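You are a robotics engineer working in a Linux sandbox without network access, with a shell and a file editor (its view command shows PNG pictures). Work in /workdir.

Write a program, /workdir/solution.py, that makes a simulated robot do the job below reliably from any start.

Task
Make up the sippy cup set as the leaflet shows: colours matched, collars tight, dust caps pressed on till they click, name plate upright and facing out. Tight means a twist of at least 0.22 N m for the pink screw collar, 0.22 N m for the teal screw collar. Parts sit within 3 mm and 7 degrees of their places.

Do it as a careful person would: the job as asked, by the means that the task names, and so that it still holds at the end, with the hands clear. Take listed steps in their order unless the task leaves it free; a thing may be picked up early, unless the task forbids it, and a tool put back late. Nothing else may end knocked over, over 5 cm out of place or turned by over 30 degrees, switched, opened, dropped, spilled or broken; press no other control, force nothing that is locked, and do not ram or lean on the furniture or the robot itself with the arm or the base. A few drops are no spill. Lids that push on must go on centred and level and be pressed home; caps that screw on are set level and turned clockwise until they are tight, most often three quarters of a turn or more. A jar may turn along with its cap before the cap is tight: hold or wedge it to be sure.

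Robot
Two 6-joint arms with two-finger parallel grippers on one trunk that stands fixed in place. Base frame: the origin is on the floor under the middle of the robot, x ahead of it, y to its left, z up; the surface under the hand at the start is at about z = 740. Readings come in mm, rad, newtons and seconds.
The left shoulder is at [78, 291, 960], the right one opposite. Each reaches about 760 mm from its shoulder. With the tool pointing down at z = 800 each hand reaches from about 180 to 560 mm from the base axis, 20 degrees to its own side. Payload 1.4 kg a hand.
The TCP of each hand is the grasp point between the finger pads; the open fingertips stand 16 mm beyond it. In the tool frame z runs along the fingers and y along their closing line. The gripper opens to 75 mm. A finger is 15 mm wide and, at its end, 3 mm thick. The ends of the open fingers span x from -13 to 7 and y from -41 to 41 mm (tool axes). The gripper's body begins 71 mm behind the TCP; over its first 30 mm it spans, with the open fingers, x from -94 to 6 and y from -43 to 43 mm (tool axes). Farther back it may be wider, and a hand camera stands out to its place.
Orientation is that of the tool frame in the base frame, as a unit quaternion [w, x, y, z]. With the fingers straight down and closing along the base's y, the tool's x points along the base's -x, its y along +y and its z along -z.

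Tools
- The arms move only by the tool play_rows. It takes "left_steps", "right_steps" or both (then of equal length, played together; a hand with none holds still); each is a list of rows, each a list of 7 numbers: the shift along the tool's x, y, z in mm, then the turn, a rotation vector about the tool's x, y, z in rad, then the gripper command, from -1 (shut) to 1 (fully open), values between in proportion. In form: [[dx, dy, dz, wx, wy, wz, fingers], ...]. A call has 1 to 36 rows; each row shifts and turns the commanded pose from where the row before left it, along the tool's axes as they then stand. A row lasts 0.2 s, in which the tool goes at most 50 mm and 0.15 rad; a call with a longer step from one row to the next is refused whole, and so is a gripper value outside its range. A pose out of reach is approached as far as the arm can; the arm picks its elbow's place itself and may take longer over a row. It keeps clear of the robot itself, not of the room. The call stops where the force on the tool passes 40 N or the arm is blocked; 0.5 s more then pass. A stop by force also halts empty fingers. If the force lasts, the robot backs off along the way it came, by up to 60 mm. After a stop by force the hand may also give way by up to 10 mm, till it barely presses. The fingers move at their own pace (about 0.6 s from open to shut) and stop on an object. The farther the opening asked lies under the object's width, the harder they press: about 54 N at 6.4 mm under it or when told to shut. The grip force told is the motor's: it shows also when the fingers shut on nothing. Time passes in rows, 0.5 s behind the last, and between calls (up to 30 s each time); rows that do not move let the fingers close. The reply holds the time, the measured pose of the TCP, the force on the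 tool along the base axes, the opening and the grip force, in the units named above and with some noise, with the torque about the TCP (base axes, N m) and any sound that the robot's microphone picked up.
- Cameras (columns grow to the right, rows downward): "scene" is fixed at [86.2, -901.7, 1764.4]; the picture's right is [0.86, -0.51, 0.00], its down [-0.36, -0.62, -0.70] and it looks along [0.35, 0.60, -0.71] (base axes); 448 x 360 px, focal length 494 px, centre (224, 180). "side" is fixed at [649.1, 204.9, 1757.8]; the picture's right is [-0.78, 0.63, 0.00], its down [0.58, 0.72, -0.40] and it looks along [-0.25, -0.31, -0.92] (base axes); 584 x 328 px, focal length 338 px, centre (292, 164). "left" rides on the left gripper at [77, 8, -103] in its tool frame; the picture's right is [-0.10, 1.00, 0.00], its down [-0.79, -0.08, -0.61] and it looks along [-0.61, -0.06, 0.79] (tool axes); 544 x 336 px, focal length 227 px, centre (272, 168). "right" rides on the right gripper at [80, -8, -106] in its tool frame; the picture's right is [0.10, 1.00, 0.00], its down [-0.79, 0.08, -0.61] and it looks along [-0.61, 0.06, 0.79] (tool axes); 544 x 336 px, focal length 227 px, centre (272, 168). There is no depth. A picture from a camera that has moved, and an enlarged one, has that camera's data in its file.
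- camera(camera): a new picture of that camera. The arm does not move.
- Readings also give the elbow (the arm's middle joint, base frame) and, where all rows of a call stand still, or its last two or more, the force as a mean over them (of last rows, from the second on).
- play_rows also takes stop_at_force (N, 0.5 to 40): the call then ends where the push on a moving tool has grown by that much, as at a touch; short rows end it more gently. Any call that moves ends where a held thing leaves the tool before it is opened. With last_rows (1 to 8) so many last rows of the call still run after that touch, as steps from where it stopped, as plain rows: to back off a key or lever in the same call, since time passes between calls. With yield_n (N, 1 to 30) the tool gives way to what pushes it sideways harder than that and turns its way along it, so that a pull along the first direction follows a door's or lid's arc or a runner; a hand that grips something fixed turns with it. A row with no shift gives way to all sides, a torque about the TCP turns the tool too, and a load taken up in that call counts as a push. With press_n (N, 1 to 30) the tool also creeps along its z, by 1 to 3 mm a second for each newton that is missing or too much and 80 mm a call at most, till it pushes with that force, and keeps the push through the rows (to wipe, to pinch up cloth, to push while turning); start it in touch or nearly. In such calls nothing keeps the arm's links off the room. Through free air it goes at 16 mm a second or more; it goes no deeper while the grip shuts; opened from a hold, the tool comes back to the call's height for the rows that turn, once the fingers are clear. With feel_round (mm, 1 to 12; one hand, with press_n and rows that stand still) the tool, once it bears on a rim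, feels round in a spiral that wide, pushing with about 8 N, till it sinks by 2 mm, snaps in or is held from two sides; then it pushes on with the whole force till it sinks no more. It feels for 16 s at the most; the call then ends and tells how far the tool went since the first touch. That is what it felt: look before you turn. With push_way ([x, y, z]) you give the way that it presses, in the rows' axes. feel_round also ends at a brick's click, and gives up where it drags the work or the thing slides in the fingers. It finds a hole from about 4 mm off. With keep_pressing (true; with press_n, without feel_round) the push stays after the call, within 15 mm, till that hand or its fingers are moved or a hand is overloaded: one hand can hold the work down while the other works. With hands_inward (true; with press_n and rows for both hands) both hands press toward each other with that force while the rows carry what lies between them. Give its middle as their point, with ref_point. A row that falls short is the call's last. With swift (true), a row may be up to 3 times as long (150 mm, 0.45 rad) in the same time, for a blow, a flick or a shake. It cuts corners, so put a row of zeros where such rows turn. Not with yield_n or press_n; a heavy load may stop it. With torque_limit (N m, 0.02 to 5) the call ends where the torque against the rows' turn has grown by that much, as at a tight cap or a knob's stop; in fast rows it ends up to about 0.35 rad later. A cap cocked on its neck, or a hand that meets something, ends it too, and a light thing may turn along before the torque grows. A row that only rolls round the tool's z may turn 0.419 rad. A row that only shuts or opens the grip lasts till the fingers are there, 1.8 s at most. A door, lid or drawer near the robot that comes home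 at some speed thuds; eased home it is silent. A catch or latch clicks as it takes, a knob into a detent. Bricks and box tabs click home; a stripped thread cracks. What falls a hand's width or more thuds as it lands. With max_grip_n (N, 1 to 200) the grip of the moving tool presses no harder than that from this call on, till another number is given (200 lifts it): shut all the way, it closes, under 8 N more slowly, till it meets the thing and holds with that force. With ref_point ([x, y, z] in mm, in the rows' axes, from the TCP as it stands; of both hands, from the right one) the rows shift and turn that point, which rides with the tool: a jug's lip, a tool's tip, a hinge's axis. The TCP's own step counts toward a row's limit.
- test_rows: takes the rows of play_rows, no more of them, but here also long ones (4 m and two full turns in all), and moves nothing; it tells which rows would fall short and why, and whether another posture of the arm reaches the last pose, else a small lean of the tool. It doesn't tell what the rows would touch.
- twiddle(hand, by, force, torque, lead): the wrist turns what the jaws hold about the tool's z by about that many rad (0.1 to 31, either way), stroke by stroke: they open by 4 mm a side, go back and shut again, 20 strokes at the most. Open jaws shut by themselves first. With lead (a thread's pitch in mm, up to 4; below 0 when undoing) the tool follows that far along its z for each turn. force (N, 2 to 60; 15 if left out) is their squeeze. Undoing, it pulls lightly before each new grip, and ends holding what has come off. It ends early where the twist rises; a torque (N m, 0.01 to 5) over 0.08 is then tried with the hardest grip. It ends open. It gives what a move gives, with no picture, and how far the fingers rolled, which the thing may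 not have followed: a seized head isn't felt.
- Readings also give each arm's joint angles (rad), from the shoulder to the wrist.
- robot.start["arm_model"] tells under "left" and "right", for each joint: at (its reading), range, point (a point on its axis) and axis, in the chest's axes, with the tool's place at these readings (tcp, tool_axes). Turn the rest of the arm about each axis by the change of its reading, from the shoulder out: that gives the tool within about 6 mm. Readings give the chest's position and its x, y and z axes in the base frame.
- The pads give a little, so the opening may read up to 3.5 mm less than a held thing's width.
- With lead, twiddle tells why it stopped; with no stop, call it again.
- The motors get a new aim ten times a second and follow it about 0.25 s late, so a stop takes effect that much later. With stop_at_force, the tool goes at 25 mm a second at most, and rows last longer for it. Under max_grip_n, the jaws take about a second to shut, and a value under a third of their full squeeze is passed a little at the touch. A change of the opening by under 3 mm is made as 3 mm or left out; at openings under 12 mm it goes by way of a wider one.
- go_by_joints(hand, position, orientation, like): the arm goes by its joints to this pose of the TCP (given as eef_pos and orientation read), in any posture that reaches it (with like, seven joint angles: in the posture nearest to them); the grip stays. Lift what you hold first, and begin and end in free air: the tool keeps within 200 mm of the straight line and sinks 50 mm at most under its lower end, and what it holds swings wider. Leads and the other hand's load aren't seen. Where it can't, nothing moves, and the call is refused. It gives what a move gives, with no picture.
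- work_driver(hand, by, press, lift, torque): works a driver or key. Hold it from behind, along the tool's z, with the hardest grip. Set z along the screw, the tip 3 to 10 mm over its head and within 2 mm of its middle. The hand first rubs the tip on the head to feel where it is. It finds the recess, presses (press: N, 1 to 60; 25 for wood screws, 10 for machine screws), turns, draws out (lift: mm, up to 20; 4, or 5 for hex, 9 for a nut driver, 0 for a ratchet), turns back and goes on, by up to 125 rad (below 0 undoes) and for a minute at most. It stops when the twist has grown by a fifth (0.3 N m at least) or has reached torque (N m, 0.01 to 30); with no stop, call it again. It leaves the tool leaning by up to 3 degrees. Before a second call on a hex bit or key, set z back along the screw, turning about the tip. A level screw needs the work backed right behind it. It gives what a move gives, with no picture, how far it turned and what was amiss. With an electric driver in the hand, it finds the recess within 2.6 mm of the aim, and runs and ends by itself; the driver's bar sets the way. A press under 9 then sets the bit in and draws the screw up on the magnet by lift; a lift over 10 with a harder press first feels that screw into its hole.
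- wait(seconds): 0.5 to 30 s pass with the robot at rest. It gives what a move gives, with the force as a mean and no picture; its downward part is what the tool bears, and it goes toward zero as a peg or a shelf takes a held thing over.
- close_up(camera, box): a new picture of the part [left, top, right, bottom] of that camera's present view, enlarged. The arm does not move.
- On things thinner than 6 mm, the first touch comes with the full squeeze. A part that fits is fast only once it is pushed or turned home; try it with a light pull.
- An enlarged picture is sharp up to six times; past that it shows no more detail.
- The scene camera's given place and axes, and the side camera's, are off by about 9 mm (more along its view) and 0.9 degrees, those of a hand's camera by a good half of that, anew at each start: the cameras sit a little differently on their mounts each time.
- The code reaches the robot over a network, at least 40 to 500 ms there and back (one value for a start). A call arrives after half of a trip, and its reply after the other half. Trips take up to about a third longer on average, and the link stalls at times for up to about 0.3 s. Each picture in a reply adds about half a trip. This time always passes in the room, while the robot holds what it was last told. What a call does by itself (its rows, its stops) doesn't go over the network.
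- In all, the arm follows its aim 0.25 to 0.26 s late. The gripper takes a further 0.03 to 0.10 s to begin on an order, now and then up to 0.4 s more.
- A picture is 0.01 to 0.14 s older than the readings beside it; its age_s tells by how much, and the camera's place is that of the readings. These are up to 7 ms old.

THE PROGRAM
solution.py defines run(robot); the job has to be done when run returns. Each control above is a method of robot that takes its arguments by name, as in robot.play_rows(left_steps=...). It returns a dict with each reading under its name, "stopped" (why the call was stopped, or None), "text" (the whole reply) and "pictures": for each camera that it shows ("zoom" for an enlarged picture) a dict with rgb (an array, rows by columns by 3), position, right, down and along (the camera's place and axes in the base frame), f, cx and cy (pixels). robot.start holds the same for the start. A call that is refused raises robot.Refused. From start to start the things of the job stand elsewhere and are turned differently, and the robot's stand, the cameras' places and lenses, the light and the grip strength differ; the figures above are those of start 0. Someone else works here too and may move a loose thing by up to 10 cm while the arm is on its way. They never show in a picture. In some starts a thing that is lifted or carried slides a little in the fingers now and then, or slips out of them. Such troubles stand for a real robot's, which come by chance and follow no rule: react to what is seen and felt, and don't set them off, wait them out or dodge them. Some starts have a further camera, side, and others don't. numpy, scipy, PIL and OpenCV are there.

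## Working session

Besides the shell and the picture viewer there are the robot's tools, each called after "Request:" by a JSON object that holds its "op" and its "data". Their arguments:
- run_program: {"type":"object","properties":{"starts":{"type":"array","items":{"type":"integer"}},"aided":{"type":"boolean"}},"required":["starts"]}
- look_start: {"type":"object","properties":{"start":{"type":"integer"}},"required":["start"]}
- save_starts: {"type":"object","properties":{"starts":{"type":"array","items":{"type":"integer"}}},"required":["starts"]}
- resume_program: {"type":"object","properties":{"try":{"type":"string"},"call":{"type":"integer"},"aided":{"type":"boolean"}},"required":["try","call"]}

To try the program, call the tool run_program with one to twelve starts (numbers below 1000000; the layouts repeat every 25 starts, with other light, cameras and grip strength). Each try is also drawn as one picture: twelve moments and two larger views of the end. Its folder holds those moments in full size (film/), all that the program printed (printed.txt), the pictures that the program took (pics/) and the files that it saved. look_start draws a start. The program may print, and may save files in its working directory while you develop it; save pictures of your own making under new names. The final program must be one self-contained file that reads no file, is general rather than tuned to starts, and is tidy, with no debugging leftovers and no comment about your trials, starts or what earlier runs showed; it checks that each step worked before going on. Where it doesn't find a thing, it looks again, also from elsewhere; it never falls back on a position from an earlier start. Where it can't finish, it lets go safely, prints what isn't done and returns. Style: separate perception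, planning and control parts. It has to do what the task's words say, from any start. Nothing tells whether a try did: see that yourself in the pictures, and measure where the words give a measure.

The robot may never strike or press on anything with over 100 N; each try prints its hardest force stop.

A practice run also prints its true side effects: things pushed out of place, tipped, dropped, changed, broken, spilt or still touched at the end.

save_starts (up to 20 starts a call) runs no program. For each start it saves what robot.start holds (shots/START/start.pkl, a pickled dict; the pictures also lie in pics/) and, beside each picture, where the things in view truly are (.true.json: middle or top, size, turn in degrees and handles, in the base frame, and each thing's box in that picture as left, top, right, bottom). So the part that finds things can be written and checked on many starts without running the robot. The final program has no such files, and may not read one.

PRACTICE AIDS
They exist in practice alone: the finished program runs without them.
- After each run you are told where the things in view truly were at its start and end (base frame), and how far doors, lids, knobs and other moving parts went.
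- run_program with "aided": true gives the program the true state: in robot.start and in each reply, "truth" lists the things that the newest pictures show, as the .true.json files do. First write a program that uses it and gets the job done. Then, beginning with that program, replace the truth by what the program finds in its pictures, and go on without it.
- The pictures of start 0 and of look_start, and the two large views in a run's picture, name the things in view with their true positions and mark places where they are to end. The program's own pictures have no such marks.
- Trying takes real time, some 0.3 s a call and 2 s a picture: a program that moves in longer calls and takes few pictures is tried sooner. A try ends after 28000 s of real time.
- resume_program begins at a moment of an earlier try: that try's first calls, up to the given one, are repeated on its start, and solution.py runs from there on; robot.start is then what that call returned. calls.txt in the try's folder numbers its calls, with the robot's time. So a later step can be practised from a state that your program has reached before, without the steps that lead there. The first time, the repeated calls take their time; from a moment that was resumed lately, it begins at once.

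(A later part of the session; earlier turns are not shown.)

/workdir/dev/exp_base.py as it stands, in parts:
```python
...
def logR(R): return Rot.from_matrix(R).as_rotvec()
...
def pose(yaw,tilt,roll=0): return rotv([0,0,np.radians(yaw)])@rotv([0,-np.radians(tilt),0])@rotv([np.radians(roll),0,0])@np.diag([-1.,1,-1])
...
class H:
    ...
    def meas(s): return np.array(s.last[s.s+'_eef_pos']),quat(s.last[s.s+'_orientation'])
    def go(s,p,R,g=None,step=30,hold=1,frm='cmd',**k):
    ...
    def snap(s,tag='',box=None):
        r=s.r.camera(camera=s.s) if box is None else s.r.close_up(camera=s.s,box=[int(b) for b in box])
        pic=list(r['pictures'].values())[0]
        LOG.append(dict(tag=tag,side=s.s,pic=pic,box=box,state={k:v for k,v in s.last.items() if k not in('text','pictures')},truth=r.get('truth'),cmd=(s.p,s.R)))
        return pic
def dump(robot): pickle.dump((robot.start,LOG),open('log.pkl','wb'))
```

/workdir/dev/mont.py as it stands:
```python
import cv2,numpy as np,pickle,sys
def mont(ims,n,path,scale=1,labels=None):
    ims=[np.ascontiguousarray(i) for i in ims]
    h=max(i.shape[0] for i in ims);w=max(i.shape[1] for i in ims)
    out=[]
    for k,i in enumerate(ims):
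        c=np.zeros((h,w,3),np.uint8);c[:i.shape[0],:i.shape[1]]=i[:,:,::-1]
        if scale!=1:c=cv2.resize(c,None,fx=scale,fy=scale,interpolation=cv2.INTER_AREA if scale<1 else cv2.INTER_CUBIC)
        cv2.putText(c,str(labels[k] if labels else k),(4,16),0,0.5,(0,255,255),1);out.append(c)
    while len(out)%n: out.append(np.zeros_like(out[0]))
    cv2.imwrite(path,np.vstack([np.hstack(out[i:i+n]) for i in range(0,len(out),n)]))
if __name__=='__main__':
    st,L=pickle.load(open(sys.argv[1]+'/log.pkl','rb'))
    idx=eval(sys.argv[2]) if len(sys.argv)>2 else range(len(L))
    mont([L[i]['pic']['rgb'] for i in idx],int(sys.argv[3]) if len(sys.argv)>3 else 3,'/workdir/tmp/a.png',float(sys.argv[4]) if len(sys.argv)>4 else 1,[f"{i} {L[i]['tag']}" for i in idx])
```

Request:
{"op": "run_program", "data": {"starts": [0], "aided": true}}

```text
start 0: the program ran to its end; ended at 29 s after 48 calls; force stops 0; side effects: none; picture: runs/008_start0/film.png
truly, at the start (base frame, mm): bamboo gift stand middle [486.0, -315.0, 762.0], turned -90.0 degrees; pink sippy cup middle [460.0, -123.0, 804.0], turned -122.0 degrees; pink handle ring middle [311.0, 226.0, 770.0], turned 11.0 degrees; drinking spout middle [428.0, 285.0, 758.0], turned 126.0 degrees; teal sippy cup middle [493.0, -25.0, 804.0], turned -90.0 degrees; teal handle ring middle [373.0, 39.0, 779.0], turned -90.0 degrees; drinking spout middle [562.0, 231.0, 762.0], turned -21.0 degrees; name plate middle [365.0, -385.0, 772.0], turned -90.0 degrees; pink screw collar middle [373.0, -80.0, 759.0], turned 90.0 degrees; pink dust cap middle [558.0, 89.0, 763.0], turned 143.0 degrees; teal screw collar middle [351.0, -151.0, 759.0], turned 4.0 degrees; teal dust cap middle [377.0, -276.0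, 766.0], turned 78.0 degrees; wooden block middle [373.0, 187.0, 776.0], turned -90.0 degrees; wooden block middle [373.0, 39.0, 776.0], turned -90.0 degrees; black kit board middle [435.0, -115.0, 751.0], turned -90.0 degrees
truly, at the end (base frame, mm): bamboo gift stand middle [486.0, -315.0, 762.0], turned -90.0 degrees; pink sippy cup middle [460.0, -123.0, 804.0], turned -122.0 degrees; pink handle ring middle [311.0, 226.0, 770.0], turned 11.0 degrees; drinking spout middle [428.0, 285.0, 758.0], turned 126.0 degrees; teal sippy cup middle [493.0, -25.0, 804.0], turned -90.0 degrees; teal handle ring middle [373.0, 39.0, 779.0], turned -90.0 degrees; drinking spout middle [562.0, 231.0, 762.0], turned -21.0 degrees; name plate middle [365.0, -385.0, 772.0], turned -90.0 degrees; pink screw collar middle [373.0, -80.0, 759.0], turned 90.0 degrees; pink dust cap middle [558.0, 89.0, 763.0], turned 143.0 degrees; teal screw collar middle [351.0, -151.0, 759.0], turned 4.0 degrees; teal dust cap middle [377.0, -276.0, 766.0], turned 78.0 degrees; wooden block middle [373.0, 39.0, 776.0], turned -90.0 degrees; wooden block middle [373.0, 187.0, 776.0], turned -90.0 degrees; black kit board middle [435.0, -115.0, 751.0], turned -90.0 degrees; sippy cup leaflet middle [806.0, -222.0, 873.0], turned -81.0 degrees
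left t 2.0 go [300. 300. 950.] err [-0.5 -0.9  1.3] [0.   0.34 0.23] F [2.3, 0.1, 1.3] [-0.01, 0.02, 0.03] None
right t 3.9 go [ 330. -100.  900.] err [-0.1 -2.7  1.6] [0.11 0.46 0.11] F [-3.1, -2.8, -0.5] [0.01, 0.02, 0.05] None
right t 6.7 go [ 260. -110.  870.] err [ 1.  -0.4 -0.1] [-0.4   0.3   0.28] F [3.3, 3.4, 1.3] [-0.01, 0.09, 0.01] None
right t 10.8 go [ 330. -350.  900.] err [-2.6 -2.8 -0.9] [-0.46 -0.23 -0.23] F [-3.4, 0.6, -1.1] [-0.04, -0.02, -0.03] None
right t 13.3 go [ 270. -350.  860.] err [-2.5 -1.7  1. ] [-0.28  0.42 -0.4 ] F [3.4, -1.0, 0.4] [-0.02, 0.05, -0.02] None
right t 17.4 go [ 400. -300.  880.] err [-0.3 -1.4 -0.1] [-0.15 -0.18  0.14] F [-5.1, 0.5, -0.5] [0.01, -0.04, -0.03] None
left t 19.6 go [330. 230. 900.] err [-3.5  2.4  1.8] [-0.11  0.23 -0.34] F [-4.9, 0.6, -0.8] [0.01, 0.01, 0.02] None
left t 22.5 go [300. 260. 850.] err [ 0.5 -0.7 -0.8] [-0.15  0.3   0.21] F [2.8, -0.6, -0.2] [0.02, -0.01, 0.04] None
left t 26.2 go [480. 200. 880.] err [0.9 1.9 0.3] [ 0.26 -0.55 -0.32] F [-7.3, 2.3, -0.8] [0.06, -0.02, -0.06] None
left t 28.6 go [450. 100. 930.] err [-1.3 -0.2 -2.4] [-0.05  0.42 -0.36] F [-1.9, 1.1, -1.4] [-0.06, 0.01, -0.02] None
```

```bash
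cd /workdir; python3 -c "
import pickle
st,L=pickle.load(open('runs/008_start0/log.pkl','rb'))
print([(i,l['tag']) for i,l in enumerate(L)])"; python3 dev/mont.py runs/008_start0 "[i for i in range(len(L)) if L[i]['tag']!='full'][:15]"
```

```text
[(0, 'full'), (1, 'pink sippy cup'), (2, 'teal sippy cup'), (3, 'teal handle ring'), (4, 'pink screw collar'), (5, 'teal screw collar'), (6, 'full'), (7, 'pink sippy cup'), (8, 'teal sippy cup'), (9, 'teal handle ring'), (10, 'pink screw collar'), (11, 'teal screw collar'), (12, 'full'), (13, 'bamboo gift stand'), (14, 'name plate'), (15, 'teal dust cap'), (16, 'full'), (17, 'name plate'), (18, 'teal dust cap'), (19, 'full'), (20, 'name plate'), (21, 'full'), (22, 'pink handle ring'), (23, 'drinking spout'), (24, 'drinking spout'), (25, 'wooden block'), (26, 'wooden block'), (27, 'full'), (28, 'pink handle ring'), (29, 'drinking spout'), (30, 'drinking spout'), (31, 'wooden block'), (32, 'wooden block'), (33, 'full'), (34, 'drinking spout'), (35, 'pink dust cap'), (36, 'full'), (37, 'pink dust cap')]
```

View /workdir/tmp/a.png

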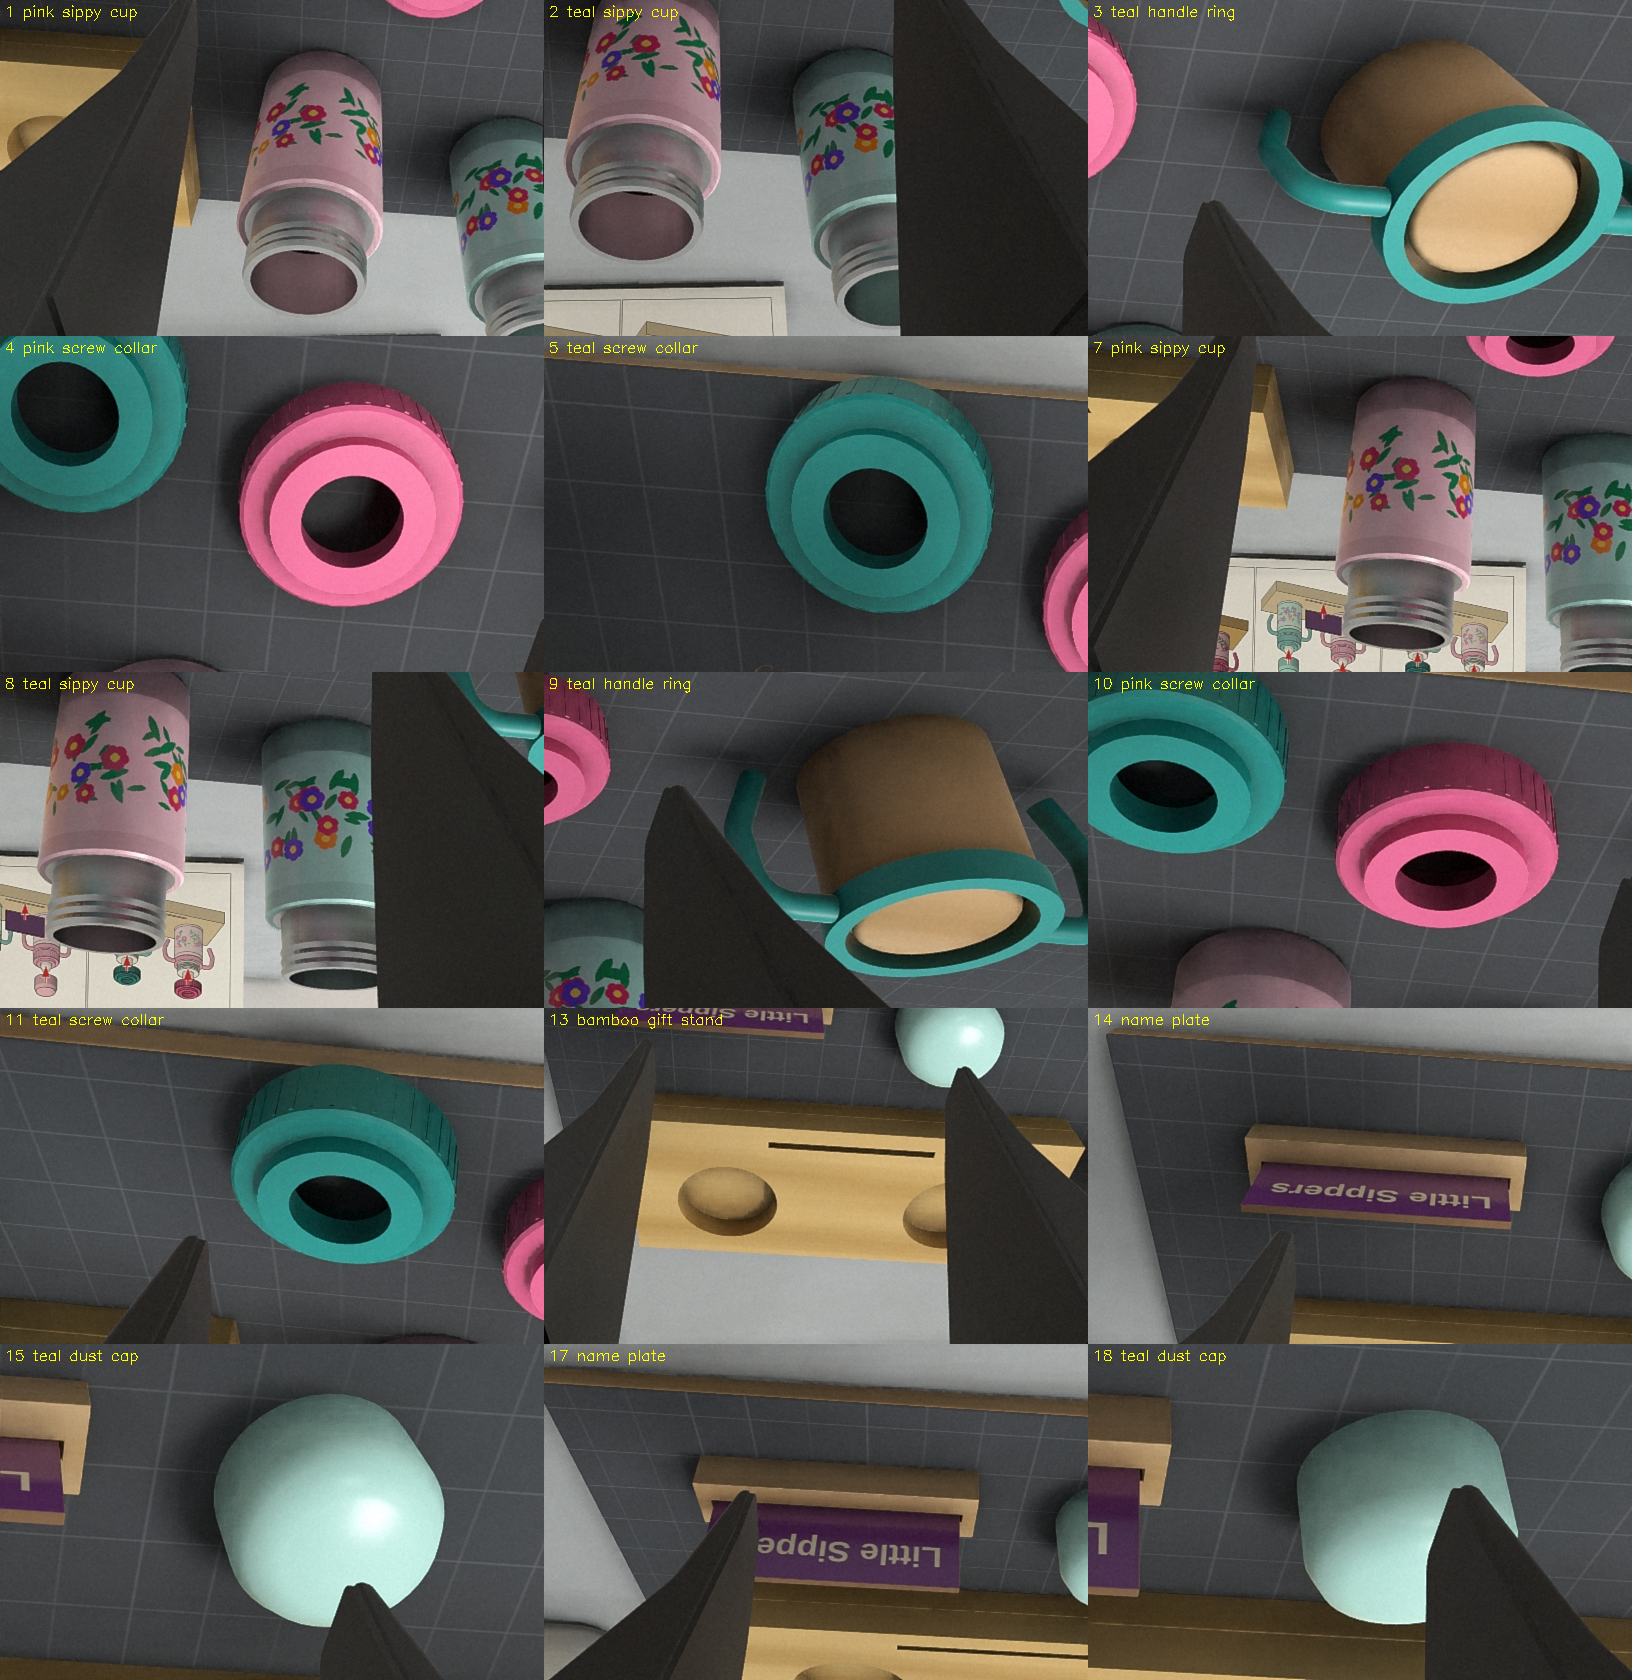

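```bash
cd /workdir; python3 dev/mont.py runs/008_start0 "[20,22,23,24,25,28,29,30,31,34,35,37]"
```

```text
(no output)
```

View /workdir/tmp/a.png

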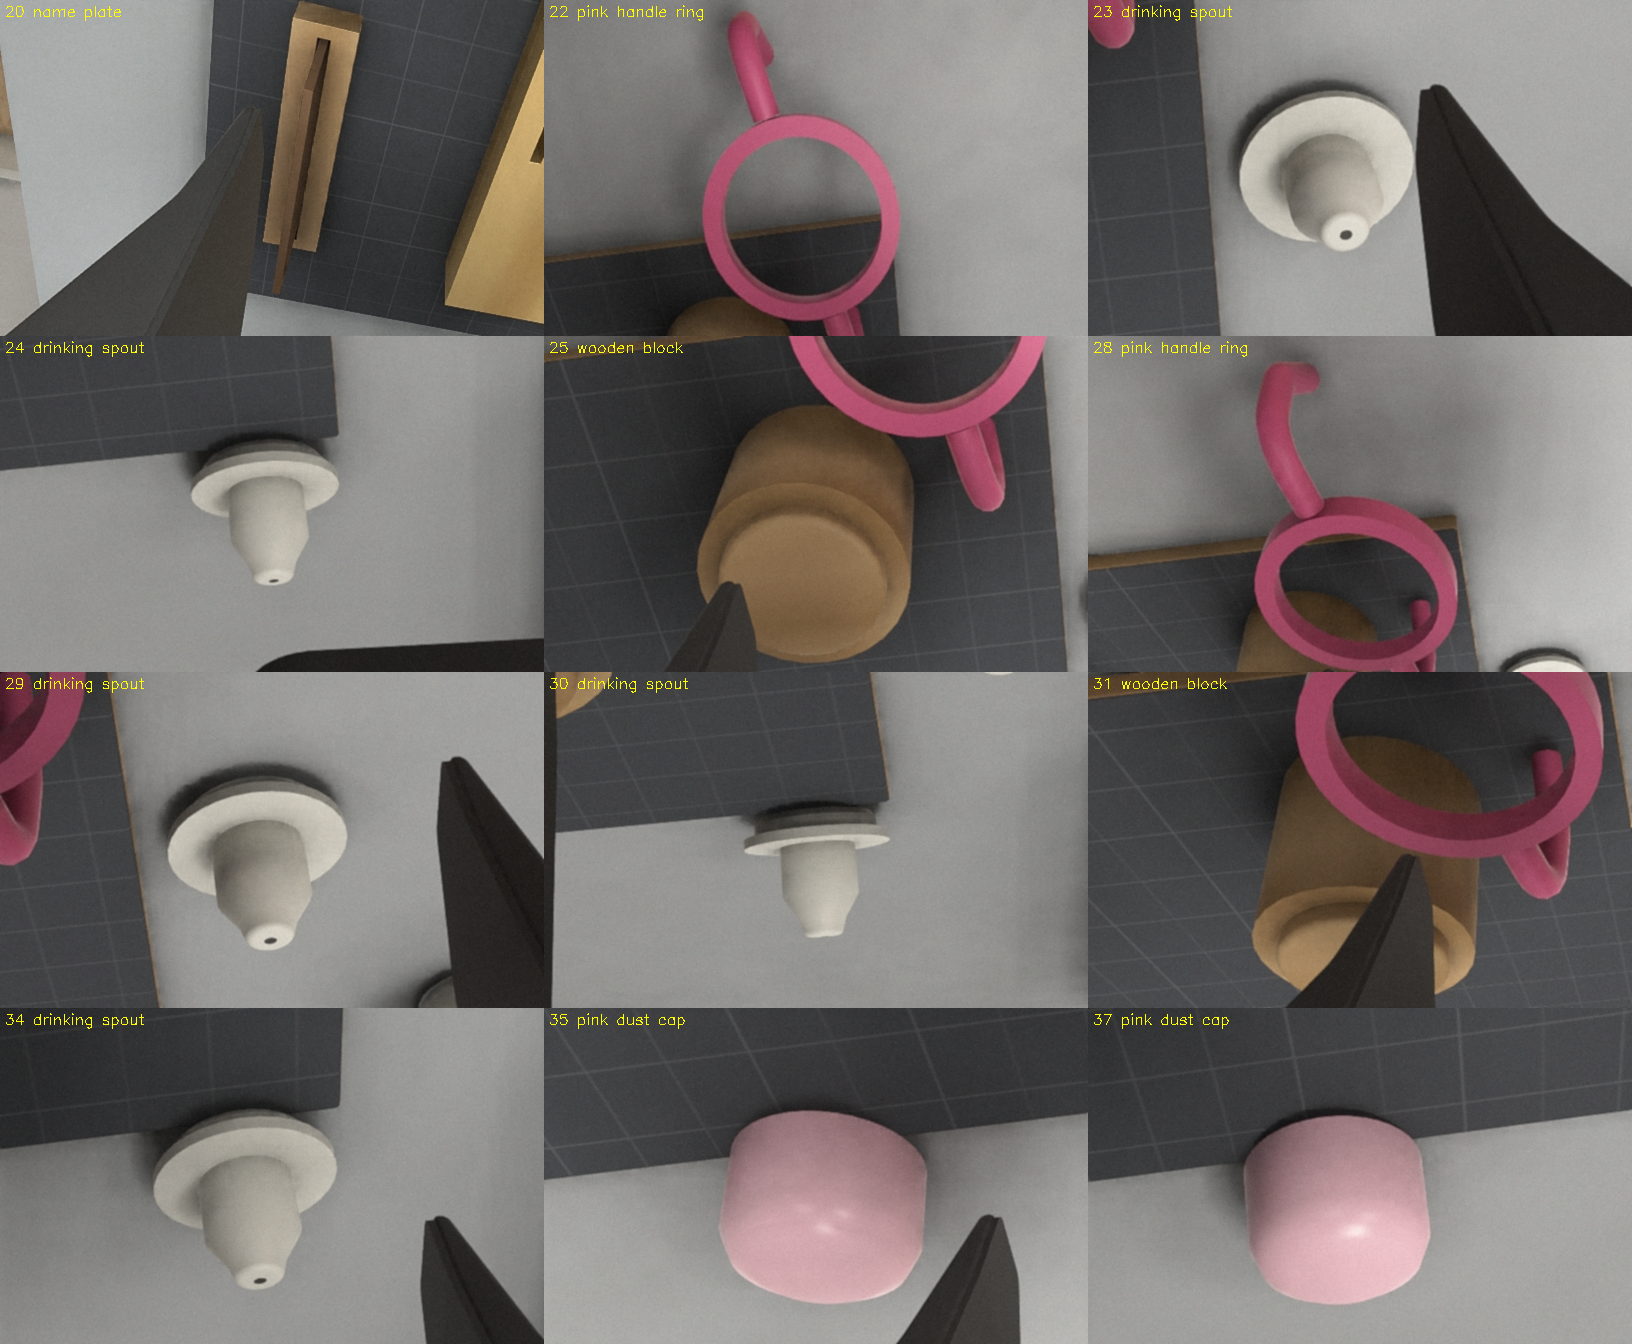

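```bash
cd /workdir
cat > dev/cal0.py <<'E'
import sys,pickle,numpy as np,cv2
sys.path.insert(0,'/workdir/dev')
from mont import mont
st,L=pickle.load(open('/workdir/runs/006_start0/log.pkl','rb'))
pic=L[0]['pic'];im=pic['rgb']
big=cv2.resize(im[50:180,160:400],None,fx=6,fy=6,interpolation=cv2.INTER_CUBIC)
cv2.imwrite('/workdir/tmp/a.png',big[:,:,::-1])
E
python3 dev/cal0.py
```

```text
(no output)
```

View /workdir/tmp/a.png

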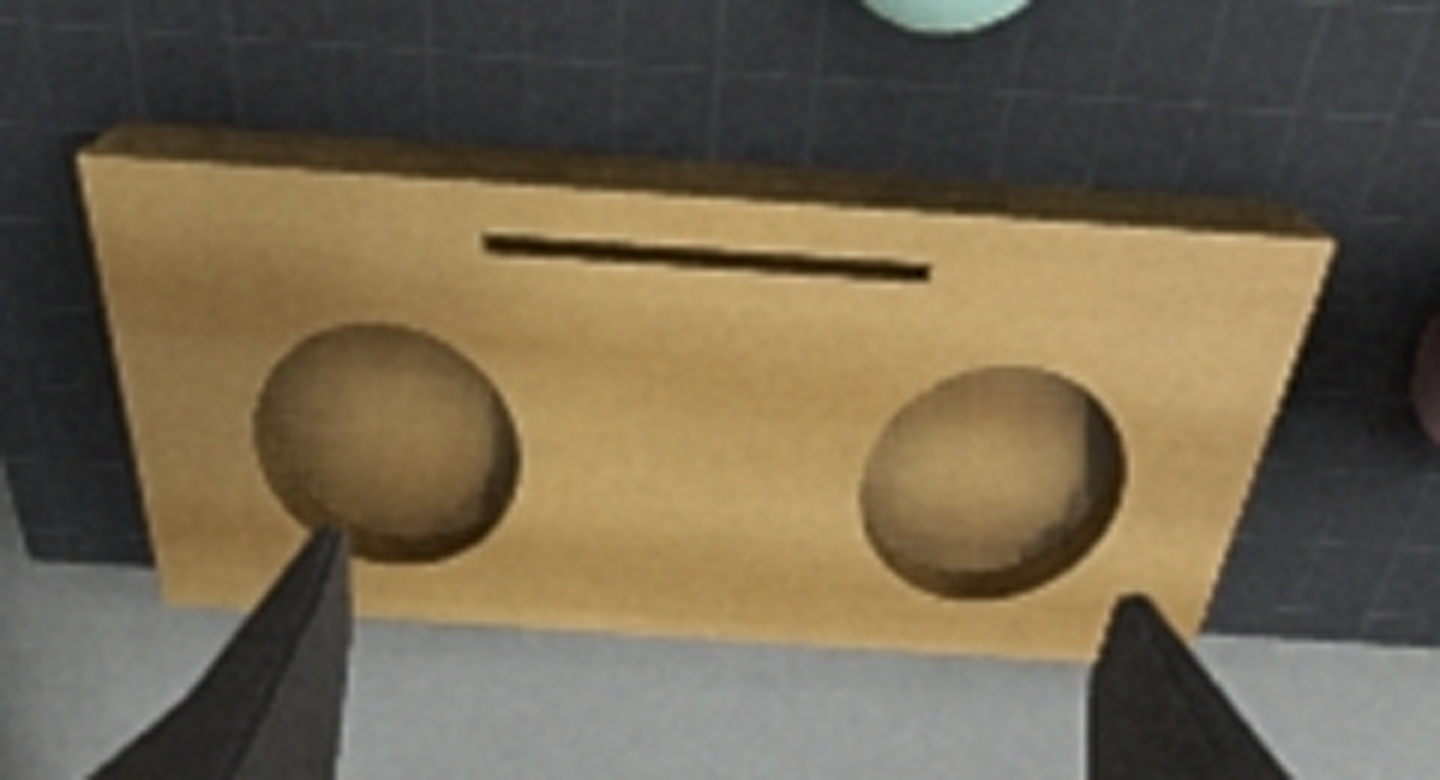

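```bash
cd /workdir; cat > dev/cal0.py <<'E'
import sys,pickle,numpy as np,cv2
sys.path.insert(0,'/workdir/dev')
from scipy.spatial.transform import Rotation as Rot
np.set_printoptions(precision=2,suppress=True,linewidth=200)
st,L=pickle.load(open('/workdir/runs/006_start0/log.pkl','rb'))
pic=L[0]['pic'];im=pic['rgb']
uv=np.array([(76,153),(1337,243),(162,602),(1187,666),(128,122),(1298,208)])/6+[160,50]
P=np.array([(433.5,-440,775),(433.5,-190,775),(538.5,-440,775),(538.5,-190,775),(433.5,-440,749),(433.5,-190,749)])
K=np.array([[pic['f'],0,272],[0,pic['f'],168],[0,0,1]])
R0=np.array([pic['right'],pic['down'],pic['along']])
ok,r,t=cv2.solvePnP(P,uv,K,None,cv2.Rodrigues(R0)[0],(-R0@pic['position'])[:,None].copy(),True)
R=cv2.Rodrigues(r)[0];p=-R.T@t.ravel()
print(p,pic['position'],np.degrees(Rot.from_matrix(R.T@R0).as_rotvec()))
print(cv2.projectPoints(P,r,t,K,None)[0].reshape(-1,2)-uv)
out=[]
for z in (775,749):
    xs,ys=np.meshgrid(np.arange(330,570,.25),np.arange(-500,-100,.25),indexing='ij')
    Q=(np.stack([xs,ys,0*xs+z],-1)-p)@R.T
    o=cv2.remap(im,(Q[...,0]/Q[...,2]*pic['f']+271.5).astype('f4'),(Q[...,1]/Q[...,2]*pic['f']+167.5).astype('f4'),cv2.INTER_CUBIC)
    if z==749:o=np.clip(o*2.5-60,0,255).astype('u1')
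    for y in range(-500,-100,20): cv2.putText(o,str(y),((y+500)*4,12),0,.4,(255,255,0));cv2.line(o,((y+500)*4,0),((y+500)*4,25),(255,255,0))
    for x in range(340,570,20): cv2.putText(o,str(x),(0,(x-330)*4),0,.4,(255,255,0));cv2.line(o,(0,(x-330)*4),(25,(x-330)*4),(255,255,0))
    out.append(o)
cv2.imwrite('/workdir/tmp/a.png',np.vstack([out[0][360:900],out[1][:900]])[:,:,::-1])
E
python3 dev/cal0.py
```

```text
[ 350.82 -321.74 1050.67] [ 346.1 -319.6 1057.1] [-1.26  0.6  -1.63]
[[ 0.45  0.1 ]
 [ 0.31  0.2 ]
 [ 0.59  0.23]
 [-0.2   0.77]
 [-0.6  -0.49]
 [-0.56 -0.7 ]]
```

View /workdir/tmp/a.png

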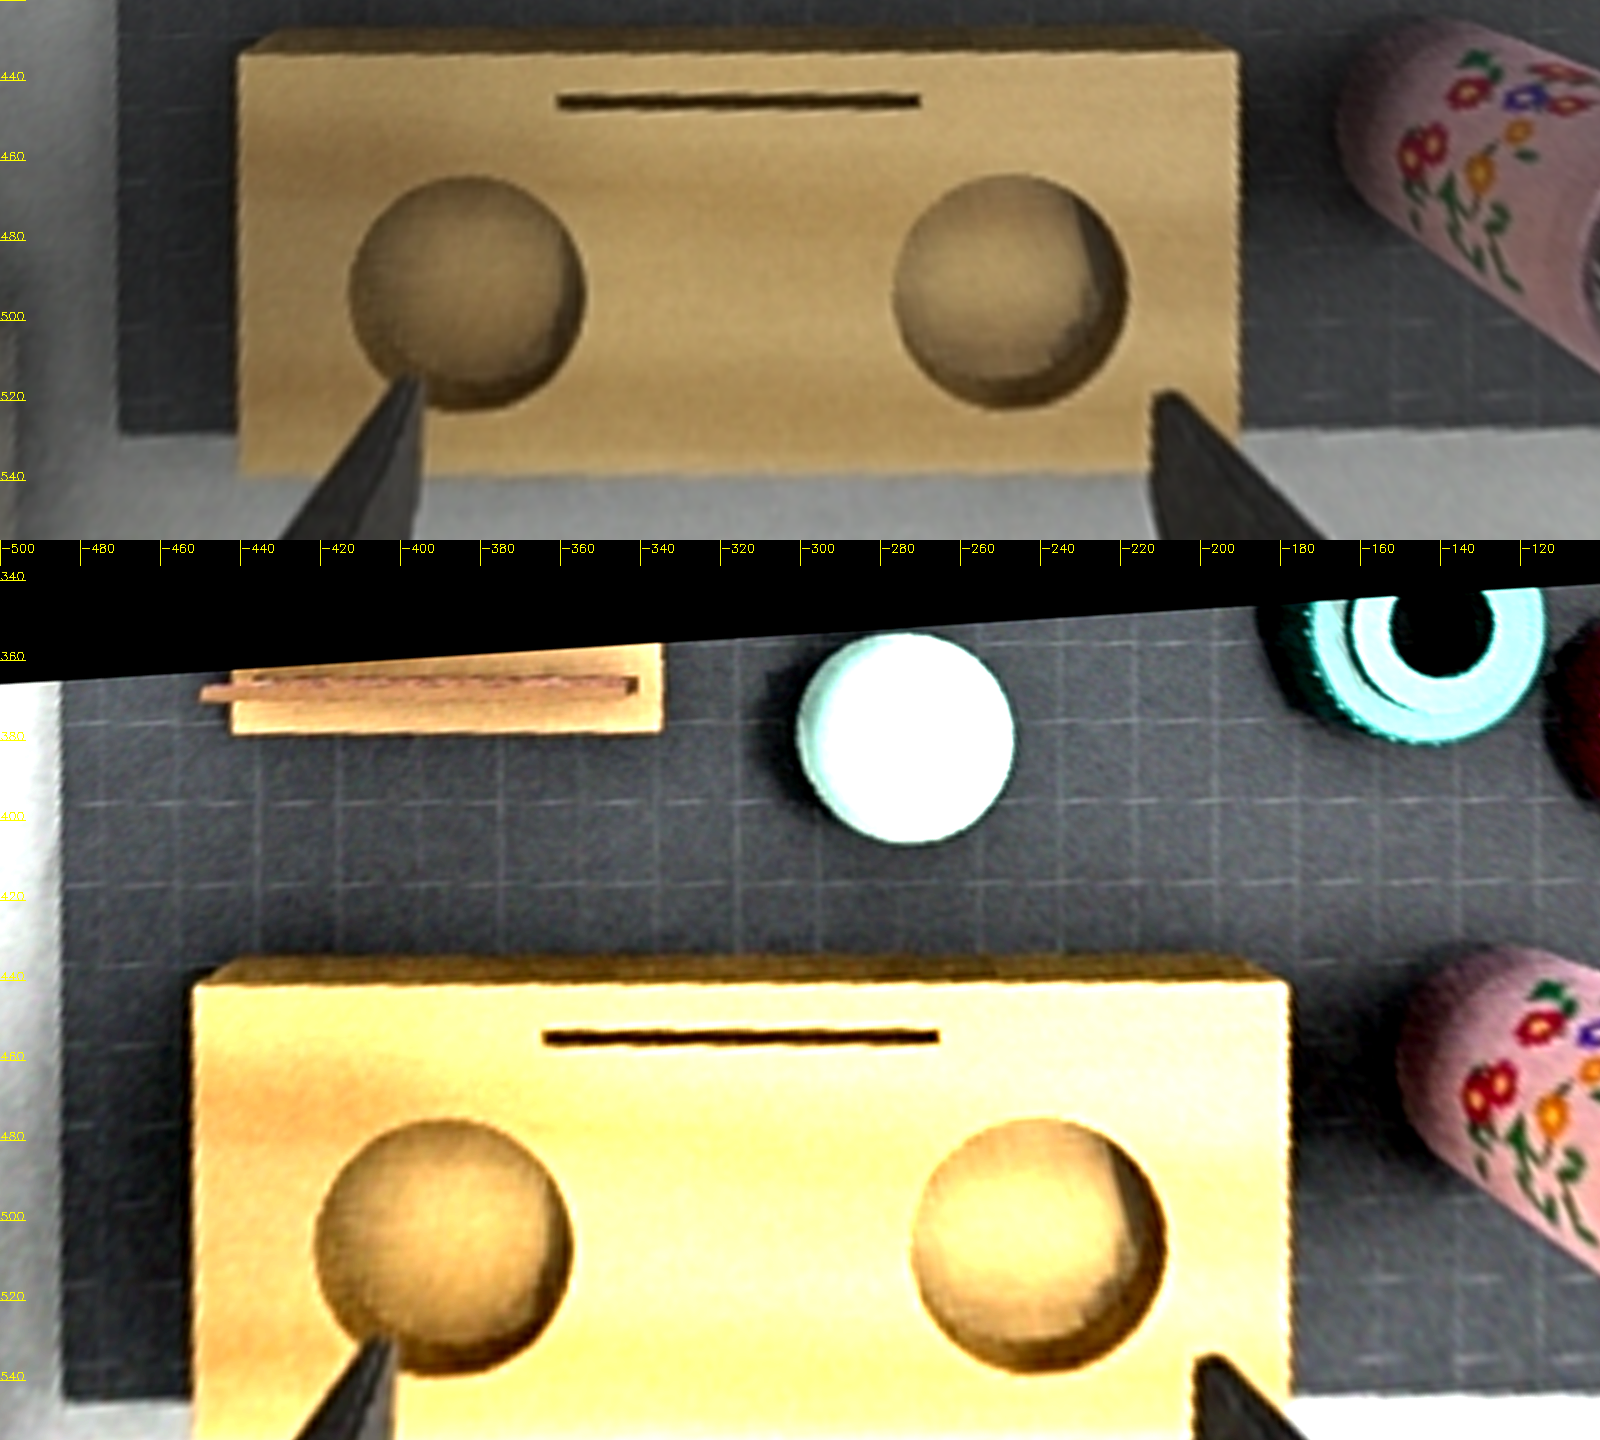

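```bash
cd /workdir; mkdir -p src
cat > src/10_geometry.py <<'E'
# ======================================================================
# Geometry. Lengths are mm, angles rad, poses 4x4 matrices.
# ======================================================================

UP = np.array([0.0, 0.0, 1.0])
DEG = np.pi / 180


def unit(v):
    v = np.asarray(v, float)
    return v / (np.linalg.norm(v, axis=-1, keepdims=True) + 1e-12)


def length(v):
    return float(np.linalg.norm(v))


def wrap(angle, period=2 * np.pi):
    return (angle + period / 2) % period - period / 2


def rot(vector):
    return cv2.Rodrigues(np.array(vector, float))[0]


def rotvec(R):
    return Rotation.from_matrix(R).as_rotvec()


def rot_between(a, b):
    """The smallest rotation that takes direction a to direction b."""
    a, b = unit(a), unit(b)
    axis = np.cross(a, b)
    if length(axis) < 1e-6 and a @ b < 0:
        axis = np.cross(a, [0.6, 0.8, 0.01]) * 1e-9
    return rot(axis / (length(axis) + 1e-30) * np.arctan2(length(axis), a @ b))


def angle_between(a, b):
    return float(np.arccos(np.clip(unit(a) @ unit(b), -1, 1)))


def frame(p=(0, 0, 0), R=None):
    T = np.eye(4)
    T[:3, 3] = p
    if R is not None:
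        T[:3, :3] = R
    return T


def level_frame(x, y, z, yaw=0.0):
    return frame((x, y, z), rot(UP * yaw))


def inv(T):
    return frame(-T[:3, :3].T @ T[:3, 3], T[:3, :3].T)


def apply(T, points):
    return np.asarray(points, float) @ T[:3, :3].T + T[:3, 3]


def shifted(T, shift):
    return frame(T[:3, 3] + shift, T[:3, :3])


def turned(T, vector, about=None):
    """T turned by a rotation vector of the outer frame, about a point (its own origin by default)."""
    about = T[:3, 3] if about is None else np.asarray(about, float)
    R = rot(vector)
    return frame(about + R @ (T[:3, 3] - about), R @ T[:3, :3])


def nudged(T, step):
    """T shifted by step[:3] and turned by step[3:], both in the outer frame."""
    return shifted(turned(T, step[3:]), step[:3])


def difference(A, B):
    """The step that nudges B into A."""
    return np.r_[A[:3, 3] - B[:3, 3], rotvec(A[:3, :3] @ B[:3, :3].T)]


def heading(T):
    return float(np.arctan2(T[1, 0], T[0, 0]))


def lean(T):
    return angle_between(T[:3, 2], UP)
E
cat > src/20_shapes.py <<'E'
# ======================================================================
# Shapes. Each solid gives its signed distance and the edges an eye sees.
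# ======================================================================

def stroke(a, b, spacing, margin=0.0):
    """Points and tangents along the line from a to b."""
    a, b = np.asarray(a, float), np.asarray(b, float)
    span = length(b - a)
    n = max(1, int(round((span - 2 * margin) / spacing)))
    along = margin + (np.arange(n) + 0.5) / n * (span - 2 * margin)
    way = (b - a) / span
    return a + along[:, None] * way, np.tile(way, (n, 1))


def circle(centre, radius, spacing):
    n = max(8, int(2 * np.pi * radius / spacing))
    a = (np.arange(n) + 0.5) * 2 * np.pi / n
    out = np.c_[np.cos(a), np.sin(a), np.zeros(n)]
    return np.asarray(centre) + radius * out, np.cross(UP, out)


def joined(strokes):
    if not strokes:
        return np.zeros((0, 3)), np.zeros((0, 3))
    return np.vstack([s[0] for s in strokes]), np.vstack([s[1] for s in strokes])


class Lathe:
    """A solid of revolution about z. The profile (r, z) runs anticlockwise."""

    CELL = 0.25
    CREASE = 50 * DEG

    def __init__(self, profile):
        self.profile = np.array(profile, float)
        step = np.roll(self.profile, -1, 0) - self.profile
        self.normals = unit(np.c_[step[:, 1], -step[:, 0]])
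        self.corner = np.array([0.0, self.profile[:, 1].min() - 2])
        cols, rows = ((self.profile.max(0) + 2 - self.corner) / self.CELL).astype(int)
        solid = np.zeros((rows, cols), np.uint8)
        cv2.fillPoly(solid, [np.round((self.profile - self.corner) / self.CELL * 16).astype(np.int32)], 1, shift=4)
        self.table = (ndimage.distance_transform_edt(1 - solid) - ndimage.distance_transform_edt(solid)) * self.CELL

    def distance(self, P):
        r = np.hypot(P[..., 0], P[..., 1]) / self.CELL
        z = (P[..., 2] - self.corner[1]) / self.CELL
        col = np.minimum(r + 0.5, self.table.shape[1] - 1).astype(int)
        row = np.clip(z + 0.5, 0, self.table.shape[0] - 1).astype(int)
        return self.table[row, col] + np.maximum(np.hypot(r - col, z - row) - 1, 0) * self.CELL

    def edges(self, eye, spacing):
        strokes = []
        reach, bearing = np.hypot(eye[0], eye[1]) + 1e-9, np.arctan2(eye[1], eye[0])
        for i, (r, z) in enumerate(self.profile):
            before, after = self.normals[i - 1], self.normals[i]
            r2, z2 = self.profile[(i + 1) % len(self.profile)]
            bend = np.arctan2(before[0] * after[1] - before[1] * after[0], before @ after)
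            if r > 0 and bend > 0:
                P, T = circle((0, 0, z), r, spacing)
                outward = P[:, :2] @ eye[:2] / r - r
                faces = [n[0] * outward + n[1] * (eye[2] - z) > 0 for n in (before, after)]
                seen = faces[0] | faces[1] if bend > self.CREASE else faces[0] ^ faces[1]
                strokes.append((P[seen], T[seen]))
            if after[0] > 0.05:
                cosine = (r + after[1] / after[0] * (z - eye[2])) / reach
                if abs(cosine) < 1 and np.hypot(r2 - r, z2 - z) > 0.4 * spacing:
                    for a in bearing + np.arccos(cosine) * np.array([-1, 1]):
                        c, s = np.cos(a), np.sin(a)
                        strokes.append(stroke((r * c, r * s, z), (r2 * c, r2 * s, z2), spacing))
        return joined(strokes)

    def skin(self, spacing):
        rings = [stroke(np.r_[a, 0], np.r_[b, 0], spacing)[0]
                 for a, b in zip(self.profile, np.roll(self.profile, -1, 0)) if a[0] + b[0] > 0]
        return np.vstack([circle((0, 0, z), r, spacing)[0] for r, z, _ in np.vstack(rings)])


class Box:
    """A block from corner low to corner high."""

    def __init__(self, low, high):
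        self.low, self.high = np.array(low, float), np.array(high, float)

    def distance(self, P):
        q = np.maximum(self.low - P, P - self.high)
        return np.linalg.norm(np.maximum(q, 0), axis=-1) + np.minimum(q.max(-1), 0)

    def edges(self, eye, spacing):
        strokes = []
        ends, facing = (self.low, self.high), (eye < self.low, eye > self.high)
        for k, s, t in itertools.product(range(3), (0, 1), (0, 1)):
            i, j = (k + 1) % 3, (k + 2) % 3
            if facing[s][i] or facing[t][j]:
                a, b = self.low.copy(), self.high.copy()
                a[i] = b[i] = ends[s][i]
                a[j] = b[j] = ends[t][j]
                strokes.append(stroke(a, b, spacing, min(1.0, (b[k] - a[k]) / 4)))
        return joined(strokes)

    def skin(self, spacing):
        axes = [np.linspace(a, b, int((b - a) / spacing) + 2) for a, b in zip(self.low, self.high)]
        P = np.stack(np.meshgrid(*axes), -1).reshape(-1, 3)
        return P[self.distance(P) > -0.01]


class Tube:
    """A round bar along a polyline."""

    def __init__(self, path, radius):
        self.path, self.radius = np.array(path, float), radius

    def distance(self, P):
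        best = np.full(P.shape[:-1], np.inf)
        for a, b in zip(self.path, self.path[1:]):
            t = np.clip((P - a) @ (b - a) / ((b - a) @ (b - a)), 0, 1)
            best = np.minimum(best, np.linalg.norm(P - a - t[..., None] * (b - a), axis=-1))
        return best - self.radius

    def spine(self, spacing):
        return joined([stroke(a, b, spacing) for a, b in zip(self.path, self.path[1:])])

    def edges(self, eye, spacing):
        P, T = self.spine(spacing)
        side = unit(np.cross(T, eye - P)) * self.radius
        return np.vstack([P + side, P - side]), np.vstack([T, T])

    def skin(self, spacing):
        P, T = self.spine(spacing)
        u = unit(np.cross(T, [0.01, 1, 0.02])) * self.radius
        return np.vstack([P + u, P - u, P + np.cross(T, u), P - np.cross(T, u)])


class Shape:
    """Solids in one frame, with further marks (functions of the spacing) drawn on them."""

    def __init__(self, *solids, marks=()):
        self.solids, self.marks = solids, marks
        self.skin = np.vstack([s.skin(5.0) for s in solids])
        self.middle = (self.skin.min(0) + self.skin.max(0)) / 2
        self.radius = np.linalg.norm(self.skin - self.middle, axis=1).max() + 1

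    def distance(self, P):
        return np.min([s.distance(P) for s in self.solids], axis=0)

    def hides(self, P, eye, depth=0.35):
        """Which points have this shape between them and the eye."""
        way = unit(eye - P)
        nearest = np.einsum("ij,ij->i", self.middle - P, way)
        half = self.radius ** 2 - np.sum((P + nearest[:, None] * way - self.middle) ** 2, axis=1)
        half = np.sqrt(np.maximum(half, 0))
        first, last = np.maximum(nearest - half, 0.8), nearest + half
        hidden = np.zeros(len(P), bool)
        cut = last > first
        if cut.any():
            t = first[cut, None] + (last - first)[cut, None] * np.linspace(0, 1, 36) ** 1.5
            hidden[cut] = self.distance(P[cut, None] + t[..., None] * way[cut, None]).min(1) < -depth
        return hidden

    def edges(self, eye, spacing):
        P, T = joined([s.edges(eye, spacing) for s in self.solids] + [m(spacing) for m in self.marks])
        seen = ~self.hides(P, eye)
        return P[seen], T[seen]
E
cat > src/00_head.py <<'E'
"""Makes up the sippy cup set as its leaflet shows."""

import itertools

import cv2
import numpy as np
from scipy import ndimage
from scipy.spatial.transform import Rotation
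E
cat > dev/build.py <<'E'
import glob,sys
def source(upto=99,extra=()):
    fs=[f for f in sorted(glob.glob('/workdir/src/*.py')) if int(f.split('/')[-1][:2])<=upto]
    return '\n\n\n'.join(open(f).read().strip('\n') for f in fs+list(extra))+'\n'
if __name__=='__main__':
    upto=int(sys.argv[1]) if len(sys.argv)>1 else 99
    s=source(upto,sys.argv[2:]); compile(s,'solution.py','exec'); open('/workdir/solution.py','w').write(s); print(len(s.split('\n')),'lines')
E
cat > dev/S.py <<'E'
# loads all src modules into this namespace (for offline work)
import glob as _g
for _f in sorted(_g.glob('/workdir/src/*.py')): exec(compile(open(_f).read(),_f,'exec'))
import pickle,time,sys,json,os
np.set_printoptions(precision=2,suppress=True,linewidth=200)
E
cat dev/exp_base.py > solution.py; cat >> solution.py <<'E'
def run(robot):
    L=H(robot,'left');R=H(robot,'right')
    rng=np.random.default_rng(1)
    for h,o,sg in ((R,L,-1),(L,R,1)):
        o.go([250,-sg*400,980],pose(0,0))
        h.go([400,sg*230,900],pose(0,0))
        for g in (1,0.5,0,-0.5,-1,1):
            h.go([400,sg*230,900],pose(0,0),g=g,hold=5); h.snap('grip')
            if g in (1,-1): h.snap('gripz',[181,112,363,224])
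        for k in range(30):
            for tr in range(100):
                p=np.array([rng.uniform(300,500),rng.uniform(-420,60) if sg<0 else rng.uniform(-60,260),rng.uniform(900,980)])
                az=np.degrees(np.arctan2(p[1]-sg*300,p[0]-60))
                yaw=az+rng.uniform(-95,95); tilt=rng.choice([0,0,10,20,30]); 
                Rm=pose(yaw,tilt,rng.uniform(-8,8))
                w=p+Rm@np.array([-44,0,-240.]); 
                rr=np.hypot(w[0]-60,w[1]-sg*300)-20
                if not 300<np.hypot(rr,w[2]-960)<490: continue
                c=p+Rm@np.array([80,0,-106.]); a=Rm@unit(np.array([-.35,0,.93])); hit=c+a*(749-c[2])/a[2]
                if abs(hit[0]-435)<70 and -430<hit[1]<200: break
            h.go(p,Rm,hold=2,step=45); h.snap('cal')
            m,Rr=h.meas()
            if np.linalg.norm(m-p)>8 or np.linalg.norm(logR(Rr@Rm.T))>.04: h.p,h.R=m,Rr
        h.go([300,sg*300,950],pose(0,0))
    dump(robot)
def unit(v): return v/np.linalg.norm(v)
E
```

```text
(no output)
```

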